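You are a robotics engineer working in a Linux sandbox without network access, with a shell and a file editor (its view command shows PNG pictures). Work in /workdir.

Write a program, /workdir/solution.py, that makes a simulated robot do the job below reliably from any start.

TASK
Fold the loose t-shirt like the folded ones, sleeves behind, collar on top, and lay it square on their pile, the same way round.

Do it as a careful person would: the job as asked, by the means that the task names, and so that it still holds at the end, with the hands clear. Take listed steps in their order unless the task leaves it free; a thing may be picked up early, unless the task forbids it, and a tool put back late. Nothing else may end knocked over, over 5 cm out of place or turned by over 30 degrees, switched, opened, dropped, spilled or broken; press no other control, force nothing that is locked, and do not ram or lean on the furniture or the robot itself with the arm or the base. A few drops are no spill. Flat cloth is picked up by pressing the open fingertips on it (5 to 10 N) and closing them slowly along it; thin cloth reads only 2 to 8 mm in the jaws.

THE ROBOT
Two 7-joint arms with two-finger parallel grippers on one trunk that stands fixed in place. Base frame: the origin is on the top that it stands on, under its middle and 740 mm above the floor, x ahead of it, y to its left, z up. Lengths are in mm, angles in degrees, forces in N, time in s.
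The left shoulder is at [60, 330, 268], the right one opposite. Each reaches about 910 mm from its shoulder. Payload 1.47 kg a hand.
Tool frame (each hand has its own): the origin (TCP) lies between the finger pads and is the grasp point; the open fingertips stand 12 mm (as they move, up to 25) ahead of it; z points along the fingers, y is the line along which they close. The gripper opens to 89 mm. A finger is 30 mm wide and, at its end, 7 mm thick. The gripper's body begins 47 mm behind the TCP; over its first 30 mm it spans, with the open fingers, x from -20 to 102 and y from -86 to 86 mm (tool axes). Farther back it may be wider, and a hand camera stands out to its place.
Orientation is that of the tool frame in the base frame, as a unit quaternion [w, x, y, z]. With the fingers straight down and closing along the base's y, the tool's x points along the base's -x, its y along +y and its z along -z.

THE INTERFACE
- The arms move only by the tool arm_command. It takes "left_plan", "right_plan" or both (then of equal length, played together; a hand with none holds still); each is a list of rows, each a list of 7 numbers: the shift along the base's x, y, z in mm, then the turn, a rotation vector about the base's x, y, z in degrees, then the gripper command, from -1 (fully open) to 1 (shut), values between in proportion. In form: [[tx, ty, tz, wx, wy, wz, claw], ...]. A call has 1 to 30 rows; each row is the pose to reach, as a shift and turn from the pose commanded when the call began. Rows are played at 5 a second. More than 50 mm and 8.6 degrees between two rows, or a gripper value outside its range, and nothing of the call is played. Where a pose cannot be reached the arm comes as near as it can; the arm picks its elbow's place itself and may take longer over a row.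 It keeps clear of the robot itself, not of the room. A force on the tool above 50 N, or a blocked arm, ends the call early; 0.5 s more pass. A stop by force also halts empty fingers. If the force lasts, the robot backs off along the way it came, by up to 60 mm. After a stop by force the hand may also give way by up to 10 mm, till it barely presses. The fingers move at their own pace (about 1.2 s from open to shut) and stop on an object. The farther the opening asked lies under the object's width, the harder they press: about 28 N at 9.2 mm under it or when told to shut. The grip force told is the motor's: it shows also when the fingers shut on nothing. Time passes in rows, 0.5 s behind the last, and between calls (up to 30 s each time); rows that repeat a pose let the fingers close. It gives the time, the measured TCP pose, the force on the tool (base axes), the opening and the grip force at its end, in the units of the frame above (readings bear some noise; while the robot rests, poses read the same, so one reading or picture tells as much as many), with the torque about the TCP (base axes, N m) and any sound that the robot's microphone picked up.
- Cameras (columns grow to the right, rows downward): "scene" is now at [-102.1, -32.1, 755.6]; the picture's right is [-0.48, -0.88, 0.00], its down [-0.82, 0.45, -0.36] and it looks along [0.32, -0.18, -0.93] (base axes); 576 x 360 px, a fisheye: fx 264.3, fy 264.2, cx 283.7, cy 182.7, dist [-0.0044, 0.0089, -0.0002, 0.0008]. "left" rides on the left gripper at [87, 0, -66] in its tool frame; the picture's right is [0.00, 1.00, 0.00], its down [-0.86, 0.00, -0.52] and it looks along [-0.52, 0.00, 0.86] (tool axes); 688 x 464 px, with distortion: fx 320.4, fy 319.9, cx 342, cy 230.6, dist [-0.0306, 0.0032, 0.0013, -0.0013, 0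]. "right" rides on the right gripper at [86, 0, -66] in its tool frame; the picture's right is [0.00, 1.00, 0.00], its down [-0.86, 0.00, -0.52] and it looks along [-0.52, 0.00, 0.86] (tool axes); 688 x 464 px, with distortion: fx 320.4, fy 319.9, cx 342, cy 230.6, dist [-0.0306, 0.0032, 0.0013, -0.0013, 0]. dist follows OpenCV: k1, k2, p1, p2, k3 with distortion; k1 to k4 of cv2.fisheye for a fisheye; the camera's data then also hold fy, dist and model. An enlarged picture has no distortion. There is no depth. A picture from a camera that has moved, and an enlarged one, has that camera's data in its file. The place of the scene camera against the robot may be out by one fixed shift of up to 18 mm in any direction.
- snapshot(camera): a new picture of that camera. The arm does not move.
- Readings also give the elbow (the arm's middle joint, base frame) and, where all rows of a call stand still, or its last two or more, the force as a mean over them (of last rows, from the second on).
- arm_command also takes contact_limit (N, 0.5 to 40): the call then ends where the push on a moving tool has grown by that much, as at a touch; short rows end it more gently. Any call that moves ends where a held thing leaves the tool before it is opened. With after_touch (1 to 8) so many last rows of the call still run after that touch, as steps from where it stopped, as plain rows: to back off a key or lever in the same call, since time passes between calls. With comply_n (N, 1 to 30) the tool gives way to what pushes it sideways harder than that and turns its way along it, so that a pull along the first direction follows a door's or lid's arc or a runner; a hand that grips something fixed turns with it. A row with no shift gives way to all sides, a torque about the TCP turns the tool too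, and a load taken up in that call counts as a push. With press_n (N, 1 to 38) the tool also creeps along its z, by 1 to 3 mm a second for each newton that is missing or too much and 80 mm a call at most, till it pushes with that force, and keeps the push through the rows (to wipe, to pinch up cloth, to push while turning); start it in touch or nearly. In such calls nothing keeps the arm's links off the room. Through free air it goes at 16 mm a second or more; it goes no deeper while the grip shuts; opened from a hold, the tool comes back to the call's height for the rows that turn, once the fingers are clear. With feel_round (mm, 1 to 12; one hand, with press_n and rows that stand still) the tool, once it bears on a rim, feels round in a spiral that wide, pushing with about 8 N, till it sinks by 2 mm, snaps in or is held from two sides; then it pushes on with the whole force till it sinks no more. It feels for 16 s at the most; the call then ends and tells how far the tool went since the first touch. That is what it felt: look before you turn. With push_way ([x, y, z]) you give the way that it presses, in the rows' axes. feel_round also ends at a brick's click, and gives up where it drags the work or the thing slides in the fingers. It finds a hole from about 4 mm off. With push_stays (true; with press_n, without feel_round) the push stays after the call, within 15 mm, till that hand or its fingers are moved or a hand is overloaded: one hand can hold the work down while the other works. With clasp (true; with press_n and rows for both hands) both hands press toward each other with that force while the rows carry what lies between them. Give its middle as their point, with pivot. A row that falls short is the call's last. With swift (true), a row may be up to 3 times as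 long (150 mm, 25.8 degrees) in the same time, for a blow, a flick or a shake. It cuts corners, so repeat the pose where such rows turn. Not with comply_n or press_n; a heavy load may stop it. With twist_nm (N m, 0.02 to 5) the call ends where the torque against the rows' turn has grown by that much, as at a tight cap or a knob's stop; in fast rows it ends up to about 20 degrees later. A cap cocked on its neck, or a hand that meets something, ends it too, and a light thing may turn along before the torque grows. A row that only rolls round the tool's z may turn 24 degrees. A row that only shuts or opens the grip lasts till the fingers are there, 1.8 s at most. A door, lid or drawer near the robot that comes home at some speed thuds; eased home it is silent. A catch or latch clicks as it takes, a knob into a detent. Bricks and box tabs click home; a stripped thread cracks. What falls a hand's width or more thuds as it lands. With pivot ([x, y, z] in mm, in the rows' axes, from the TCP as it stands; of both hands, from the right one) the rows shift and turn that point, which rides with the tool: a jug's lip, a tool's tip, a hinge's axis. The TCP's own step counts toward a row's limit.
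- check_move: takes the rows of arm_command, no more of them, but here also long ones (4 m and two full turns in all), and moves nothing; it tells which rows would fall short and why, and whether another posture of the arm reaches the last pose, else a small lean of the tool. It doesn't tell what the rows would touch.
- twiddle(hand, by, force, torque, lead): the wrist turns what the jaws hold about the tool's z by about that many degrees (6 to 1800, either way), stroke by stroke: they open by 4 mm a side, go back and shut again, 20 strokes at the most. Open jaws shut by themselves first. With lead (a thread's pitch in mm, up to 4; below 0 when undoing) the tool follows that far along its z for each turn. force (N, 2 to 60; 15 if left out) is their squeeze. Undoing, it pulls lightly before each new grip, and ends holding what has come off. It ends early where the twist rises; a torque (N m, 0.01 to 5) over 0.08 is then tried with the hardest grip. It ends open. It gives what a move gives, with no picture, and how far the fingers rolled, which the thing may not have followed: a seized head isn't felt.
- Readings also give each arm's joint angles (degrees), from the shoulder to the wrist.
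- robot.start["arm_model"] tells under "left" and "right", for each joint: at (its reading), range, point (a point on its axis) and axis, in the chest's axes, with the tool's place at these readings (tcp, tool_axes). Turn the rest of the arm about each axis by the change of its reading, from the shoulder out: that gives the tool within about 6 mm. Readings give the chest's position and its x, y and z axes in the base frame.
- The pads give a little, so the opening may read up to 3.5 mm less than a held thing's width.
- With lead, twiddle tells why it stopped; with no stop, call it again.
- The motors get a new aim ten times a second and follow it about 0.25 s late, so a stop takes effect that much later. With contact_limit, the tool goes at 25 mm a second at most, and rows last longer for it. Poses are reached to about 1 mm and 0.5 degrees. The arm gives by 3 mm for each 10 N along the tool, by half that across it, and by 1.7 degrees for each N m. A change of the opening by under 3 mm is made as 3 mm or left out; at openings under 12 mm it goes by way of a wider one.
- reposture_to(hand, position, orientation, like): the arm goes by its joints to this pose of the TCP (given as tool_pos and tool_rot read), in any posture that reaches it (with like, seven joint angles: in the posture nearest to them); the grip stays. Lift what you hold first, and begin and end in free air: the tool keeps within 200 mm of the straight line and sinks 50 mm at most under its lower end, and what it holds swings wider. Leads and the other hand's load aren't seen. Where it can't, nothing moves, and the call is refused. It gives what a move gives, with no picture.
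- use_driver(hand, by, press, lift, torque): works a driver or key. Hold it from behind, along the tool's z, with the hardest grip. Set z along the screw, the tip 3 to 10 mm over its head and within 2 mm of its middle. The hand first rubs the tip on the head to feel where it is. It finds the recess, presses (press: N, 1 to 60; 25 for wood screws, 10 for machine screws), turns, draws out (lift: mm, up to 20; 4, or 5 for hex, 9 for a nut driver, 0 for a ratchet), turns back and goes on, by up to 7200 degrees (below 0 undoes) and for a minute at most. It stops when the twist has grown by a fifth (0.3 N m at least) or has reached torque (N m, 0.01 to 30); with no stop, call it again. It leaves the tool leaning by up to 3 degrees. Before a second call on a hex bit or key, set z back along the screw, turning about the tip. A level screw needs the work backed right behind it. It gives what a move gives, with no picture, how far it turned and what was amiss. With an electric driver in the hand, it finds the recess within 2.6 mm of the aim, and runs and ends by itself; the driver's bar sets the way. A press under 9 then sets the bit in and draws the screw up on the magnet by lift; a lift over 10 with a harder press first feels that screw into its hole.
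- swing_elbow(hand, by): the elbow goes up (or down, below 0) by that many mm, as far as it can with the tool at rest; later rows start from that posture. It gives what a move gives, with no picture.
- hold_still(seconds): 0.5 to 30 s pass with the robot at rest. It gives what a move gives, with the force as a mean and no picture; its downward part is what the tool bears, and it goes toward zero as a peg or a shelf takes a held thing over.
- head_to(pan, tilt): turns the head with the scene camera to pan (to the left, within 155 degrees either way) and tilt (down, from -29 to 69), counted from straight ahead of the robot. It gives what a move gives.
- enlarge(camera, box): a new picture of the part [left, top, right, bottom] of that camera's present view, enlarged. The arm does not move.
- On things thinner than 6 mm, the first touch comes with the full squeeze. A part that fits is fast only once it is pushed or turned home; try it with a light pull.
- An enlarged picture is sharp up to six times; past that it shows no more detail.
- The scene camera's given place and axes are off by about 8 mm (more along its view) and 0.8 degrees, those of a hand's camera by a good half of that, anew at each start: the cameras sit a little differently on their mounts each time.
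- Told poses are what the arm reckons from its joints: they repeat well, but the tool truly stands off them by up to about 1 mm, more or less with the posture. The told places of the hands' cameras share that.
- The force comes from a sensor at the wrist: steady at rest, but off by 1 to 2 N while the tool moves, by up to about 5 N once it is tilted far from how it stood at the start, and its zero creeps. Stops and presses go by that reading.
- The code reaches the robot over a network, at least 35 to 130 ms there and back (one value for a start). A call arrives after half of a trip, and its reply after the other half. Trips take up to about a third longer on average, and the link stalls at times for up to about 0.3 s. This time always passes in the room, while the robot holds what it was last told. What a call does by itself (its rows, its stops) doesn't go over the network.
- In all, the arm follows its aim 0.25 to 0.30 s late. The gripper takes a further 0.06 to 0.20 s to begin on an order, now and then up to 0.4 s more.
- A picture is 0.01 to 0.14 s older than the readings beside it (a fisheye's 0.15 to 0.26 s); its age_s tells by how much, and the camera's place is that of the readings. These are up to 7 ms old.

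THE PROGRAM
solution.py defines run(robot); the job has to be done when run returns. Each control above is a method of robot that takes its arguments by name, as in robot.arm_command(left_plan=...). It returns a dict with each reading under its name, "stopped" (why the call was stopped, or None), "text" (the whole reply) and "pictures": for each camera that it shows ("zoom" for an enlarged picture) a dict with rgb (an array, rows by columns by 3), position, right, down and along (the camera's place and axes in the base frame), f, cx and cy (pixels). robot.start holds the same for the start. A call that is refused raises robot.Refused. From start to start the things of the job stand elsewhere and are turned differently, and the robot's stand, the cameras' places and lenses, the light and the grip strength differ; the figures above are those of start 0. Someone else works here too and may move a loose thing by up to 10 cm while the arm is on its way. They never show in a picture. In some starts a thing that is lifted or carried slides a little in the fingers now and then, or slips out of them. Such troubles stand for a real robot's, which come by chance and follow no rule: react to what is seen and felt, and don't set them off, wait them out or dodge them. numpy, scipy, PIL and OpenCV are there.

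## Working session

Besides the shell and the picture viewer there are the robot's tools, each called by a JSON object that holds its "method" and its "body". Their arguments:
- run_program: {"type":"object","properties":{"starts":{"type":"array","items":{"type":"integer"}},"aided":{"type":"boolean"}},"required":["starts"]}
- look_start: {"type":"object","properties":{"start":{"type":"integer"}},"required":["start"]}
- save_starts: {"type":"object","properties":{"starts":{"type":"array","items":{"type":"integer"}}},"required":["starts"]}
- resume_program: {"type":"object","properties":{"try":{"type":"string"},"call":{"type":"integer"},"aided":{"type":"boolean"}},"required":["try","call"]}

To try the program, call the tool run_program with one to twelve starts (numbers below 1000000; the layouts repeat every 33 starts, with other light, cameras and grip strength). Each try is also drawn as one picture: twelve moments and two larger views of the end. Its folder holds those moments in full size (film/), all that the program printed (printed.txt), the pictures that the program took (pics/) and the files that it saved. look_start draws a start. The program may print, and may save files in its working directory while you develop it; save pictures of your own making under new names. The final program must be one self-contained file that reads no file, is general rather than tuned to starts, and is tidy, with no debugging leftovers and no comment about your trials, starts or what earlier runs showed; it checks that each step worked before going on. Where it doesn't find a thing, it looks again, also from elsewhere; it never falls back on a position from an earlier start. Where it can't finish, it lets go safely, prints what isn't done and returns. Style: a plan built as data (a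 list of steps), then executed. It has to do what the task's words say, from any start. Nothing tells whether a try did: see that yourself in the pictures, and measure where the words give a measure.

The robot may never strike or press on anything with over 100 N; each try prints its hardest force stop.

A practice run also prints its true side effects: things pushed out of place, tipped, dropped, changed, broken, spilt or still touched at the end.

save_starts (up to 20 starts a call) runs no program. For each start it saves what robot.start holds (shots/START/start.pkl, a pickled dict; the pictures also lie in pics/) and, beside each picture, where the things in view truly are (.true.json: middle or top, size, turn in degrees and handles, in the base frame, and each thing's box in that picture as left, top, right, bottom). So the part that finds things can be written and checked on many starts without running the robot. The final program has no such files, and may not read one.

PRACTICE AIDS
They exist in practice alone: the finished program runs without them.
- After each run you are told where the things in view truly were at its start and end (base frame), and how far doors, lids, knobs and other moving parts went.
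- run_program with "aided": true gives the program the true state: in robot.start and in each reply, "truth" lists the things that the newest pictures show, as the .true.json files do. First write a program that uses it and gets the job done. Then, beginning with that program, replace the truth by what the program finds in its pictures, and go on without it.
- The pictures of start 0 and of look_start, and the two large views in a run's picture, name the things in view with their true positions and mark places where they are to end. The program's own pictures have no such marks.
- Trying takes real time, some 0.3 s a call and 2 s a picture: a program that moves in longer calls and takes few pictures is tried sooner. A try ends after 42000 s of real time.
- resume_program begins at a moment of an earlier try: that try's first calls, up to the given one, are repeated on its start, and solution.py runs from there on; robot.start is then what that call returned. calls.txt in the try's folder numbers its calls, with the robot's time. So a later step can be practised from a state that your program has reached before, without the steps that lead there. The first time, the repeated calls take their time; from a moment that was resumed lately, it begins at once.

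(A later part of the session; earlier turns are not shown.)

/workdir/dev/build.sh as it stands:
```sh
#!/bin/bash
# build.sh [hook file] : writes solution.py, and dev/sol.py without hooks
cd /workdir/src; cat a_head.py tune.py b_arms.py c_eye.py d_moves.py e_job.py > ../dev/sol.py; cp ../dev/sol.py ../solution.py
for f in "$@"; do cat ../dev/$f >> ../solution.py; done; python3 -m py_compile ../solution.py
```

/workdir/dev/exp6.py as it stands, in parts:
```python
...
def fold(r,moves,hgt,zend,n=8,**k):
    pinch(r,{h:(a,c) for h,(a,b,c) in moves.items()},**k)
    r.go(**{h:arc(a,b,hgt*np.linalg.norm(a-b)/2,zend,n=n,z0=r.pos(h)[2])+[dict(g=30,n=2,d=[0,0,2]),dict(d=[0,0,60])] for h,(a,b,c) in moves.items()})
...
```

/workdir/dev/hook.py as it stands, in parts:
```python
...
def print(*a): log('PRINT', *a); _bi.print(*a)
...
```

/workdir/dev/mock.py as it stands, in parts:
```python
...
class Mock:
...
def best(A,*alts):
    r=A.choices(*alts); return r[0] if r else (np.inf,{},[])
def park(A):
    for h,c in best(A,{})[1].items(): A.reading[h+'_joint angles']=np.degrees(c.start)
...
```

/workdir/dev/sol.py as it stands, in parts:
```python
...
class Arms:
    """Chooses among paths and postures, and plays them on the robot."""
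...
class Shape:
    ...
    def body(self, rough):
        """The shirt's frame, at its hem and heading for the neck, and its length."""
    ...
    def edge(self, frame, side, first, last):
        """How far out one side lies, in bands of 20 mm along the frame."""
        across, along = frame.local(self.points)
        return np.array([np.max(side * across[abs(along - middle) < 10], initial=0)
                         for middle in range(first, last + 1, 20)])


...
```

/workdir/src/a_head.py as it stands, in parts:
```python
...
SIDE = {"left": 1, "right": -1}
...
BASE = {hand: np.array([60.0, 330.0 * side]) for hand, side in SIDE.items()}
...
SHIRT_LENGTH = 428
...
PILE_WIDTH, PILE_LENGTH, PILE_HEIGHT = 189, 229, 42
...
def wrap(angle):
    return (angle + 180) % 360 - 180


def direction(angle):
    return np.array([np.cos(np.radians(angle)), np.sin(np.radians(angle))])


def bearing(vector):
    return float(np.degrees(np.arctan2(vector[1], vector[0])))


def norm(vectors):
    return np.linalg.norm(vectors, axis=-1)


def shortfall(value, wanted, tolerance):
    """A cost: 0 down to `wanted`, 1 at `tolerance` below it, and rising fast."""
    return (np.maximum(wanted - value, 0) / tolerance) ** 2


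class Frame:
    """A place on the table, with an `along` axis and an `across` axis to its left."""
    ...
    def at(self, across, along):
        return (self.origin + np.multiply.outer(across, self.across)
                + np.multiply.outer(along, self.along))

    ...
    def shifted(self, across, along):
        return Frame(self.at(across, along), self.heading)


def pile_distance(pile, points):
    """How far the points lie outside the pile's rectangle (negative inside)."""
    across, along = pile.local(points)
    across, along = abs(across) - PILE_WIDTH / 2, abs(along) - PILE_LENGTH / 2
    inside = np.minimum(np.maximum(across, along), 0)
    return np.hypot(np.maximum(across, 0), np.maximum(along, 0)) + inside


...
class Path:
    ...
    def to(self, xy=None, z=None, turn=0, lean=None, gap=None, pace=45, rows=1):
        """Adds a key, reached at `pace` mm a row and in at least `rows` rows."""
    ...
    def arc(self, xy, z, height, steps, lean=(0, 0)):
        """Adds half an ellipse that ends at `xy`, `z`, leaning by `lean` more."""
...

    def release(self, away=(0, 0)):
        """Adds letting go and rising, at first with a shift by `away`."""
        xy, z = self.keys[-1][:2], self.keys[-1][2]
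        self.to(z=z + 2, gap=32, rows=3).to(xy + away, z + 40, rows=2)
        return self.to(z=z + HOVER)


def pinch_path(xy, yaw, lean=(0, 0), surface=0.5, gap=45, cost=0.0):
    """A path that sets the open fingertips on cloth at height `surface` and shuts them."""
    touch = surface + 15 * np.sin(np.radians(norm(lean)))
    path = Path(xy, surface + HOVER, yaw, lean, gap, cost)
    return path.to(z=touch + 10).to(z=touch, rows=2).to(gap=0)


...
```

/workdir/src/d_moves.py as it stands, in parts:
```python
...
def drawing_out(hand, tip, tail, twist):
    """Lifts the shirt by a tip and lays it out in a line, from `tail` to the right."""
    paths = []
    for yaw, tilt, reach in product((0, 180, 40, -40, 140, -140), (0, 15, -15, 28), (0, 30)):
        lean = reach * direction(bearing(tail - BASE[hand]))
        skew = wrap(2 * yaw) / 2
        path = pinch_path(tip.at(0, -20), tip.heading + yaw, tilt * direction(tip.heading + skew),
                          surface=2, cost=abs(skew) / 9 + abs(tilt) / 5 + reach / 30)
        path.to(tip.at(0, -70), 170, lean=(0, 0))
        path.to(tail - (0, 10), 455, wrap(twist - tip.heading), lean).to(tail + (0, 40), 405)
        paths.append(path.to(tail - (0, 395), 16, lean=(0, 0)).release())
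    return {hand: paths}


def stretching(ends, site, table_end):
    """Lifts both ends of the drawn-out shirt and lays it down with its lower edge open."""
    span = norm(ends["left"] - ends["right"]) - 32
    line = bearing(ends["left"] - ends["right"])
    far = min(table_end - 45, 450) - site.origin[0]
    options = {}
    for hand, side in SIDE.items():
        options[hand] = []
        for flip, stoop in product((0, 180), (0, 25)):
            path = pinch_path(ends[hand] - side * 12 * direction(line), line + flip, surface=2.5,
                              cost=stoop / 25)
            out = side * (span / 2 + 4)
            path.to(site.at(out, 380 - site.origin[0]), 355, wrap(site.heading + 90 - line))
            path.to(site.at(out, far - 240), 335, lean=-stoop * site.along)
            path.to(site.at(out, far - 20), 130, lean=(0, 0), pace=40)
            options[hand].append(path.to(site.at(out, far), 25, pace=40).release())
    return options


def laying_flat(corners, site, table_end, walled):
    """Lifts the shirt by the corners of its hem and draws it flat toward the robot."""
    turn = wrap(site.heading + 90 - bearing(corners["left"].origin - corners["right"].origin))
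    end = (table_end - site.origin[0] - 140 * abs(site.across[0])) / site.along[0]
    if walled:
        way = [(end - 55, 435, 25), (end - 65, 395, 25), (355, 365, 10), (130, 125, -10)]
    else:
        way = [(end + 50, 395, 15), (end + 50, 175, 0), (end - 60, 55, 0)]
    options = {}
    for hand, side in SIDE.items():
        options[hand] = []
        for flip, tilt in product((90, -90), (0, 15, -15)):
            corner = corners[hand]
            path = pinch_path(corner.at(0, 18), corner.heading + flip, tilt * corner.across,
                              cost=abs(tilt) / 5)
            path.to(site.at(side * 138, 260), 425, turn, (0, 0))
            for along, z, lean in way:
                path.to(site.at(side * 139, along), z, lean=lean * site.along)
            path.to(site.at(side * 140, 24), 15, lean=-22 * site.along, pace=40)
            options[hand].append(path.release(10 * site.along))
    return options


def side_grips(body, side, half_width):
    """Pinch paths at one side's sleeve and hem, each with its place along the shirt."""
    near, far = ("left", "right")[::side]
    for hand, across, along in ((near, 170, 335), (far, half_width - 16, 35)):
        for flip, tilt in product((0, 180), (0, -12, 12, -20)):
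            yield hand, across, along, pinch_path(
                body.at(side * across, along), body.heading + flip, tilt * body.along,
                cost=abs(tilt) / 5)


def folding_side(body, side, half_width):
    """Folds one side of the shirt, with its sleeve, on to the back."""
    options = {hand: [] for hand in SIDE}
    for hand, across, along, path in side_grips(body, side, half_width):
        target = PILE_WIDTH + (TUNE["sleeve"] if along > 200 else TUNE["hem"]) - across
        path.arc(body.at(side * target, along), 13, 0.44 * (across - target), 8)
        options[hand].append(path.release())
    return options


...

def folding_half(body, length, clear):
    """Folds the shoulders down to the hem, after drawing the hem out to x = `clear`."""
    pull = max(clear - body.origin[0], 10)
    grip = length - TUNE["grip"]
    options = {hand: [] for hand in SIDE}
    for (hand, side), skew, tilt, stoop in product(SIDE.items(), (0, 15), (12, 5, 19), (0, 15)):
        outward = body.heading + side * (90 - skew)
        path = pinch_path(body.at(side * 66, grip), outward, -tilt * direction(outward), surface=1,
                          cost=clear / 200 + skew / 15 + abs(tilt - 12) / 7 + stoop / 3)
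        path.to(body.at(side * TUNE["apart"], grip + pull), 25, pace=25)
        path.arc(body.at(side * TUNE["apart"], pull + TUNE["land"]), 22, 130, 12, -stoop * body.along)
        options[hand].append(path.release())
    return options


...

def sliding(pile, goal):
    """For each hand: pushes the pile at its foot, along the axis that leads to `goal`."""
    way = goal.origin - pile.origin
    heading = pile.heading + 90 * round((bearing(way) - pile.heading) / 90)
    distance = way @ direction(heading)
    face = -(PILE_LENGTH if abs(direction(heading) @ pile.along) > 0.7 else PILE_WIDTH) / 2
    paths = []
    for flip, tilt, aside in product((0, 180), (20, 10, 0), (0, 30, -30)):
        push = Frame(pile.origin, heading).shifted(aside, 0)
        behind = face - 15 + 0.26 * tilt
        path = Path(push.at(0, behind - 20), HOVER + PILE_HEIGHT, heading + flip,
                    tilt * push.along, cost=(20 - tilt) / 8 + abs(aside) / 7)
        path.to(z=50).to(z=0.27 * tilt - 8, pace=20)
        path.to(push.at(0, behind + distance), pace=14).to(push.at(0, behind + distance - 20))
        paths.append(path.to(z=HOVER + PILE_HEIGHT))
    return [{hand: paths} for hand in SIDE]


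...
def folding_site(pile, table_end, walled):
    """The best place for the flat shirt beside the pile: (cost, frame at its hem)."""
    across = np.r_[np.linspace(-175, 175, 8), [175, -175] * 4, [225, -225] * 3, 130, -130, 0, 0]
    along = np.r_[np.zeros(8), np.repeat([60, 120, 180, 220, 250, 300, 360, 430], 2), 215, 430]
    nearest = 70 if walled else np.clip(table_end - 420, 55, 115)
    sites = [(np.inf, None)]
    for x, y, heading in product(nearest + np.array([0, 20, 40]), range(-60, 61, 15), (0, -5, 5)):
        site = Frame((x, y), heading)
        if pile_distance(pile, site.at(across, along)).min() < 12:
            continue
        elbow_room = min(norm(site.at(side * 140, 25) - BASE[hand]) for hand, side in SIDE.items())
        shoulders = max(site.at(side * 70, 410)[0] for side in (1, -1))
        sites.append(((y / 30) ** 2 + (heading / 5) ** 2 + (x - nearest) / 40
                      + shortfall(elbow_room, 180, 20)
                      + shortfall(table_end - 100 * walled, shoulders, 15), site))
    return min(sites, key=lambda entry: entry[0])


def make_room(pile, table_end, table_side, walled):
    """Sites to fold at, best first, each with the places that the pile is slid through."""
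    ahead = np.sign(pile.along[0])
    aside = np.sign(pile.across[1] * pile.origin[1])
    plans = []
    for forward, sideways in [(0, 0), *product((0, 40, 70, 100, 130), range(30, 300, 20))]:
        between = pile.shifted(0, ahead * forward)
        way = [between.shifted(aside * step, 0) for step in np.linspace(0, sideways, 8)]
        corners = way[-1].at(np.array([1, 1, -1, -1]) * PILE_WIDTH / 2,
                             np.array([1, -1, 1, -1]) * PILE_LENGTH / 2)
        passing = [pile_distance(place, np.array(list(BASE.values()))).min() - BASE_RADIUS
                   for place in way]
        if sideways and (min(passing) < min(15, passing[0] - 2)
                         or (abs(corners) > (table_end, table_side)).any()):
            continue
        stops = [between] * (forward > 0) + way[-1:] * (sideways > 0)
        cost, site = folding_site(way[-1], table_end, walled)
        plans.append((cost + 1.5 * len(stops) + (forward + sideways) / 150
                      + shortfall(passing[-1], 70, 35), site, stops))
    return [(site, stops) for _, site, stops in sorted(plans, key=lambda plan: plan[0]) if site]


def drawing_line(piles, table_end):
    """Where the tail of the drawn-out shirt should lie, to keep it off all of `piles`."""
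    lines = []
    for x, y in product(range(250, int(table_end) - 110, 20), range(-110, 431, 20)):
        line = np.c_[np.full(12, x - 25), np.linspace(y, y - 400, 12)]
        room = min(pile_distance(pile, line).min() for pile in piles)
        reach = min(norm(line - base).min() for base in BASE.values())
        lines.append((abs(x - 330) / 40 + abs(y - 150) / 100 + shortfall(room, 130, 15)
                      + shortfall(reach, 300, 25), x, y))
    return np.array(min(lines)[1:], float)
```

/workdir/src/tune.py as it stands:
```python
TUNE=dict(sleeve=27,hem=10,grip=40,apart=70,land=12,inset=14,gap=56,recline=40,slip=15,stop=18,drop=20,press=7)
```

View /workdir/view/a.png

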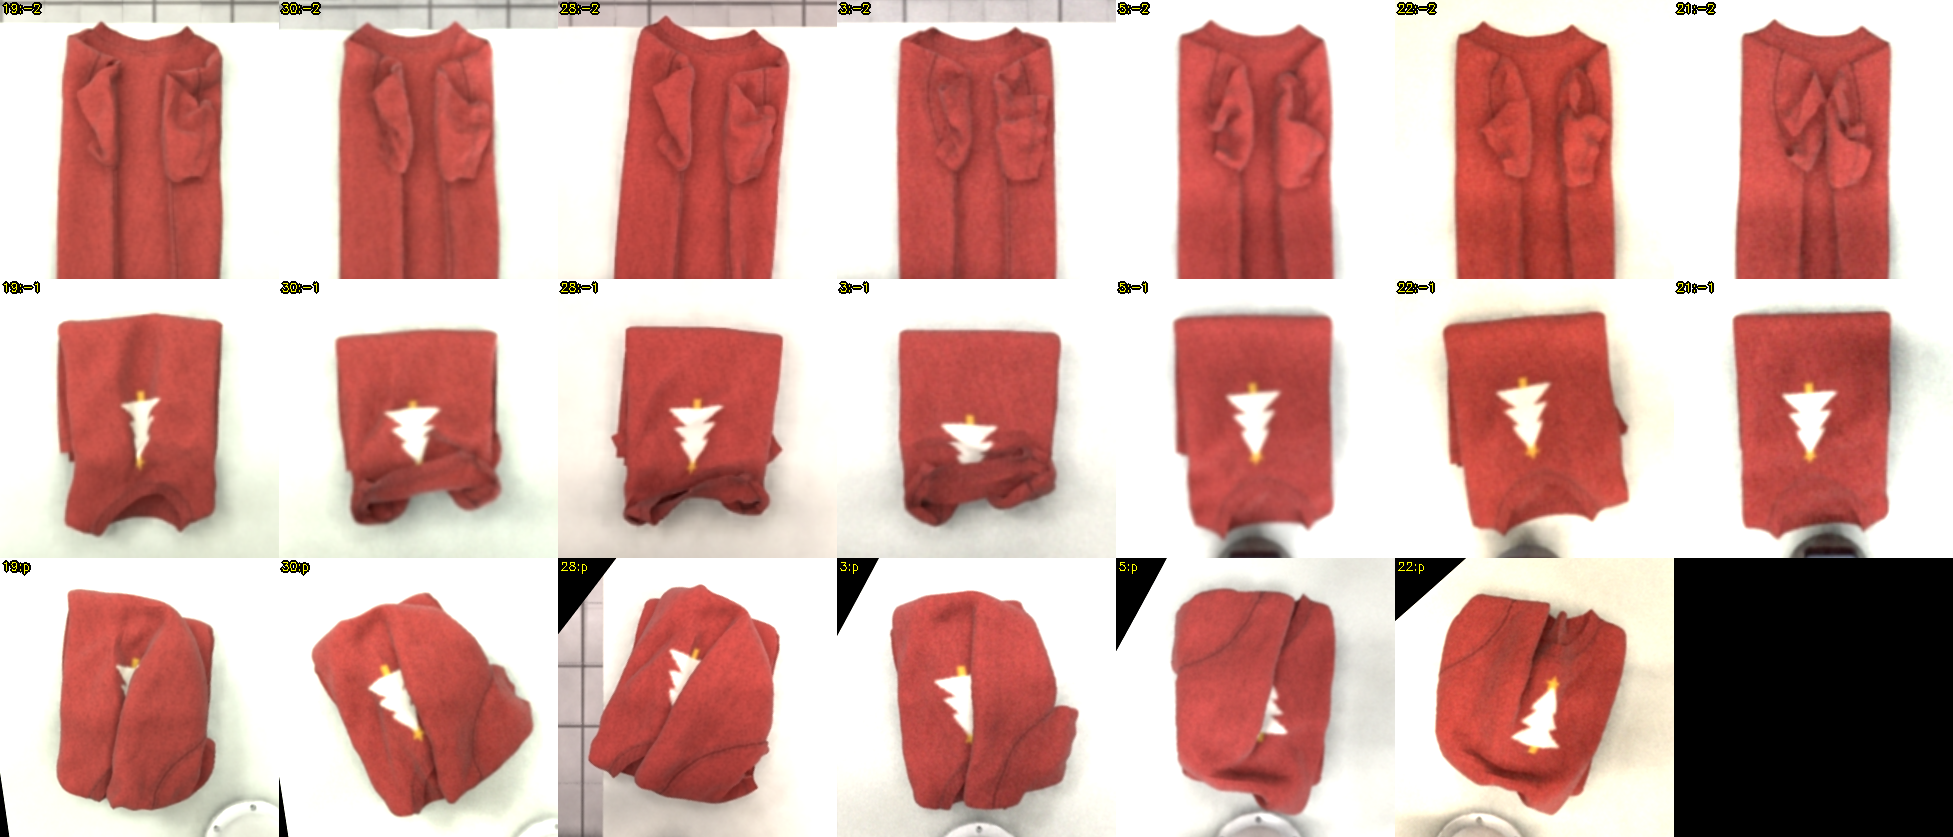

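```bash
cd /workdir && grep -B6 "fell short" runs/016_start21/log.txt | cut -c1-170; python3 - <<'EOF'
s=open('src/a_head.py').read()
s=s.replace('''        return Frame(self.at(across, along), self.heading)
''','''        return Frame(self.at(across, along), self.heading)

    def sides(self):
        """Each hand, with the side of this frame (1 for its left) that it is on."""
        return [(hand, side if self.along[0] > 0 else -side) for hand, side in SIDE.items()]
''')
open('src/a_head.py','w').write(s)

s=open('src/d_moves.py').read()
s=s.replace('''"""Lifts the shirt by a tip and lays it out in a line, from `tail` to the right."""''','''"""Lifts the shirt by a tip and lays it out in a line, from `tail` to that frame's right."""''')
s=s.replace("bearing(tail - BASE[hand])","bearing(tail.origin - BASE[hand])")
s=s.replace("path.to(tail - (0, 10), 455, wrap(twist - tip.heading), lean).to(tail + (0, 40), 405)","path.to(tail.at(-10, 0), 455, wrap(tail.heading + twist - tip.heading), lean)")
s=s.replace("paths.append(path.to(tail - (0, 395), 16, lean=(0, 0)).release())","paths.append(path.to(tail.at(40, 0), 405).to(tail.at(-395, 0), 16, lean=(0, 0)).release())")
s=s.replace('''    far = min(table_end - 45, 450) - site.origin[0]
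''','''    if site.along[0] < 0:
        site = Frame(site.at(0, SHIRT_LENGTH), site.heading + 180)
    far = min(table_end - 45, 450) - site.origin[0]
''')
a=s.index('def laying_flat'); b=s.index('def sliding')
s=s[:a]+'''def laying_flat(corners, site, table_end, walled):
    """Lifts the shirt by the corners of its hem and draws it flat, collar trailing.

    Where there is no wall, it is drawn in over the table's edge.
    """
    line = bearing(corners["left"].origin - corners["right"].origin)
    turn = wrap(site.heading + (-90 if walled else 90) - line)
    if walled:
        start = site.origin[0] - 105
        way = [(start, 435, 25), (start - 5, 395, 25), (345, 360, 10), (130, 125, -10)]
    else:
        end = (table_end - site.origin[0]) / site.along[0]
        way = [(end + 50, 395, 15), (end + 50, 175, 0), (end - 60, 55, 0)]
    options = {hand: [] for hand in SIDE}
    for (hand, side), yaw, tilt in product(site.sides(), (90, -90, 60, -60, 120, -120), (0, 15, -15)):
        corner = corners[hand]
        path = pinch_path(corner.at(0, 18), corner.heading + yaw,
                          tilt * direction(corner.heading + yaw),
                          cost=abs(tilt) / 5 + abs(abs(yaw) - 90) / 7)
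        path.to(site.at(side * 138, 260), 425, turn, (0, 0))
        for along, z, lean in way:
            path.to(site.at(side * 139, along), z, lean=lean * site.along)
        path.to(site.at(side * 140, 24), 15, lean=-22 * site.along, pace=40)
        options[hand].append(path.release(10 * site.along))
    return options


def side_grips(body, side, half_width):
    """Pinch paths at one side's sleeve and hem, each with its place on the shirt."""
    for hand, hand_side in SIDE.items():
        across, along = (170, 335) if hand_side == side else (half_width - 16, 35)
        for flip, tilt in product((0, 180), (0, -12, 12, -20)):
            yield hand, across, along, pinch_path(
                body.at(side * across, along), body.heading + flip, tilt * body.along,
                cost=abs(tilt) / 5)


'''+s[s.index('def folding_side'):s.index('def folding_half')]+'''def folding_half(body, length, pull):
    """Folds the shoulders down to the hem, after drawing the shirt along by `pull`."""
    grip = length - TUNE["grip"]
    options = {hand: [] for hand in SIDE}
    for (hand, side), skew, stoop in product(body.sides(), (0, 15), (0, 15)):
        outward = body.heading + side * (90 - skew * body.along[0])
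        path = pinch_path(body.at(side * TUNE["across"], grip), outward, -4 * direction(outward),
                          surface=1, gap=TUNE["hgap"], cost=pull / 200 + skew / 8 + stoop / 3)
        out = side * (TUNE["across"] + TUNE["apart"])
        path.to(body.at(out, grip + pull), 25, pace=25)
        path.arc(body.at(out, pull + TUNE["land"]), TUNE["hz"], 130, 12, -stoop * body.along)
        options[hand].append(path.release(-TUNE["away"] * body.along, TUNE["wipe"]))
    return options


def carrying(fold, target, stoop, recline):
    """Hangs the packet from the ends of its folded edge and lays it down, collar first.

    `fold` and `target` lie in the middle of that edge and head for the collar. The
    fingers point that way by `stoop` as it touches down, and by `recline` at the end.
    """
    top, turn = PILE_HEIGHT, wrap(target.heading - fold.heading)
    lifted, entry = fold.shifted(0, 60), target.shifted(0, PILE_LENGTH + TUNE["slip"])
    over = max(target, entry, key=lambda place: place.origin[0])
    way = [(lifted, 170, 0), (lifted, top + 255, 0)]
    way += [(Frame(lifted.origin + share * (over.origin - lifted.origin),
                   fold.heading + share * turn), top + 255, 0) for share in (1 / 3, 2 / 3, 1)]
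    way += [(entry, top + 245, stoop), (entry, top + 215, stoop),
            (target.shifted(0, PILE_LENGTH - 60), top + 175, stoop),
            (target.shifted(0, TUNE["stop"]), top + TUNE["drop"], recline)]
    options = {hand: [] for hand in SIDE}
    for (hand, side), tilt in product(fold.sides(), (4, 15, -8, 25)):
        path = pinch_path(fold.at(side * TUNE["cacross"], TUNE["inset"]), fold.heading + side * 90,
                          -side * tilt * fold.across, surface=5, gap=TUNE["gap"],
                          cost=abs(tilt - 4) / 8 + stoop / 60 + abs(TUNE["recline"] - recline) / 16)
        heading = fold.heading
        for place, z, lean in way:
            path.to(place.at(side * (TUNE["cacross"] + TUNE["capart"]), 0), z, wrap(place.heading - heading),
                    lean * place.along - side * tilt * place.across, pace=25)
            heading = place.heading
        options[hand].append(path.release(-max(recline, 15) * target.along, TUNE["cwipe"]))
    return options


'''+s[b:]
a=s.index('    nearest = 70 if walled'); b=s.index('def make_room')
s=s[:a]+'''    best = Frame((table_end - 30, 0), 180) if walled else Frame(
        (np.clip(table_end - 420, 55, 115), 0), 0)
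    sites = [(np.inf, None)]
    for on, aside, turn in product((0, 20), range(-60, 61, 15), (0, -5, 5)):
        site = Frame(best.at(aside, on + walled * 2 * abs(turn)), best.heading + turn)
        if pile_distance(pile, site.at(across, along)).min() > 12:
            elbow_room = min(norm(site.at(side * 140, 25) - BASE[hand])
                             for hand, side in site.sides())
            sites.append(((aside / 30) ** 2 + (turn / 5) ** 2 + on / 15
                          + shortfall(elbow_room, 185, 10), site))
    return min(sites, key=lambda entry: entry[0])


'''+s[b:]
a=s.index('def drawing_line')
s=s[:a]+'''def drawing_line(piles, table_end, walled):
    """Where the tail of the drawn-out shirt should lie, to keep it off all of `piles`."""
    lines = []
    for x, y in product(range(250, int(table_end) - 110, 20), range(-110, 231, 20)):
        tail = Frame((x, -y), 180) if walled else Frame((x, y), 0)
        line = tail.at(np.linspace(0, -400, 12), -25)
        room = min(pile_distance(pile, line).min() for pile in piles)
        reach = min(norm(line - base).min() for base in BASE.values())
        lines.append((abs(x - 330) / 40 + abs(y - 150) / 100 + shortfall(room, 130, 15)
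                      + shortfall(reach, 300, 25), tail))
    return min(lines, key=lambda line: line[0])[1]


'''
open('src/d_moves.py','w').write(s)
s=open('src/a_head.py').read()
s=s.replace('''    def release(self, away=(0, 0)):''','''    def release(self, away=(0, 0), wipe=0):''').replace("self.to(z=z + 2, gap=32, rows=3)","self.to(xy + np.multiply(away, wipe), z + 2, gap=32 - 12 * (wipe > 0), rows=3)")
open('src/a_head.py','w').write(s)
open('src/tune.py','w').write("TUNE=dict(sleeve=27,hem=10,grip=32,across=78,hgap=50,apart=3,land=12,hz=22,away=0,wipe=0,cacross=76,capart=2,cwipe=0,inset=14,gap=56,recline=35,slip=15,stop=18,drop=20,press=7)\n\n\n")
EOF
bash dev/build.sh; cd dev; cat > dbg.py <<'EOF'
from mock import *
w=int(sys.argv[1]); A=Arms(Mock(0)); 
if w: A.walls=(-np.inf,605)
park(A); fold=Frame((350,0),0) if w else Frame((365,0),180); sg=-1 if w else 1
for h in (-25,0,25):
  for x in ((240,290,340,390) if w else (250,290,330,370)):
    o=[]
    for y in (220,280,340,380,420):
      pile=Frame((x,sg*y),fold.heading+h); c,ch,_=best(A,*(carrying(fold,pile.shifted(0,-114),s,r) for s,r in (((0,20),(0,0),(0,-20)) if w else ((0,35),(25,35),(45,35)))))
      o.append(f"{c:3.0f}"+('/%2.0f'%sum(k.path.cost for k in ch.values()) if ch else '   '))
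    print('wall' if w else 'room',h,x,*o,flush=True)
EOF
export OMP_NUM_THREADS=1; python3 dbg.py 0 > m1.txt & python3 dbg.py 1 > m2.txt; wait; paste m1.txt m2.txt
```

```text
  #122 arm_ r7 t272.8 r[291,15,30] F[-0.1,-0.1,0.9] g55.5 q[-23,57,80,134,-70,61,13] 
  #123 arm_ r7 t273.7 r[291,15,28] F[-0.3,0.0,2.0] g56.1 q[-23,57,80,134,-70,61,13] 
  #124 arm_ r7 t274.6 r[290,15,28] F[-0.3,-1.0,5.4] g56.1 q[-22,57,80,134,-71,60,13] 
  #125 arm_ r39 t277.4 r[290,16,30] F[-2.0,-1.1,11.1] g5.6 q[-23,57,80,135,-70,60,13] 
  #126 arm_ r74 t284.1 r[452,-190,327] F[-0.1,0.1,-0.8] g4.3 q[-77,38,118,112,-32,89,98] 
  #127 arm_ r63 t290.3 r[364,-356,99] F[0.5,-0.1,-0.3] g4.3 q[-134,67,104,168,-75,51,101] 
PRINT Setback while trying to lay the shirt on the pile: a hand fell short of its aim.
room -25 250   6/ 4  22/ 3 inf    inf    inf   	wall -25 240 inf    inf    inf    inf    inf   
room -25 290   6/ 4  10/ 2  15/ 2  12/ 3  10/ 3	wall -25 290  11/10  13/11 inf    inf    inf   
room -25 330   4/ 2   5/ 2   7/ 3   6/ 3   9/ 3	wall -25 340  10/ 8 inf    inf    inf    inf   
room -25 370   4/ 2   4/ 2   8/ 2   9/ 3  12/ 3	wall -25 390 inf    inf    inf    inf    inf   
room 0 250  18/ 2  21/ 6   7/ 4 inf    inf   	wall 0 240 inf    inf     13/11 inf    inf   
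room 0 290   5/ 3   6/ 4  11/ 4 inf    inf   	wall 0 290   8/ 7   8/ 7  10/ 8  11/10  15/10
room 0 330   5/ 3   6/ 4 inf    inf    inf   	wall 0 340   8/ 6   9/ 6  11/ 7  10/ 7 inf   
room 0 370   6/ 3 inf    inf    inf    inf   	wall 0 390   8/ 6  10/ 7  13/ 7 inf    inf   
room 25 250 inf    inf    inf    inf    inf   	wall 25 240  21/ 7 inf    inf    inf    inf   
room 25 290 inf    inf    inf    inf    inf   	wall 25 290  15/10  15/ 7 inf    inf    inf   
room 25 330 inf    inf    inf    inf    inf   	wall 25 340  11/ 7  11/ 7  11/ 7  13/ 8  14/10
room 25 370 inf    inf    inf    inf    inf   	wall 25 390  21/10  22/10  21/10  23/10  25/11
```

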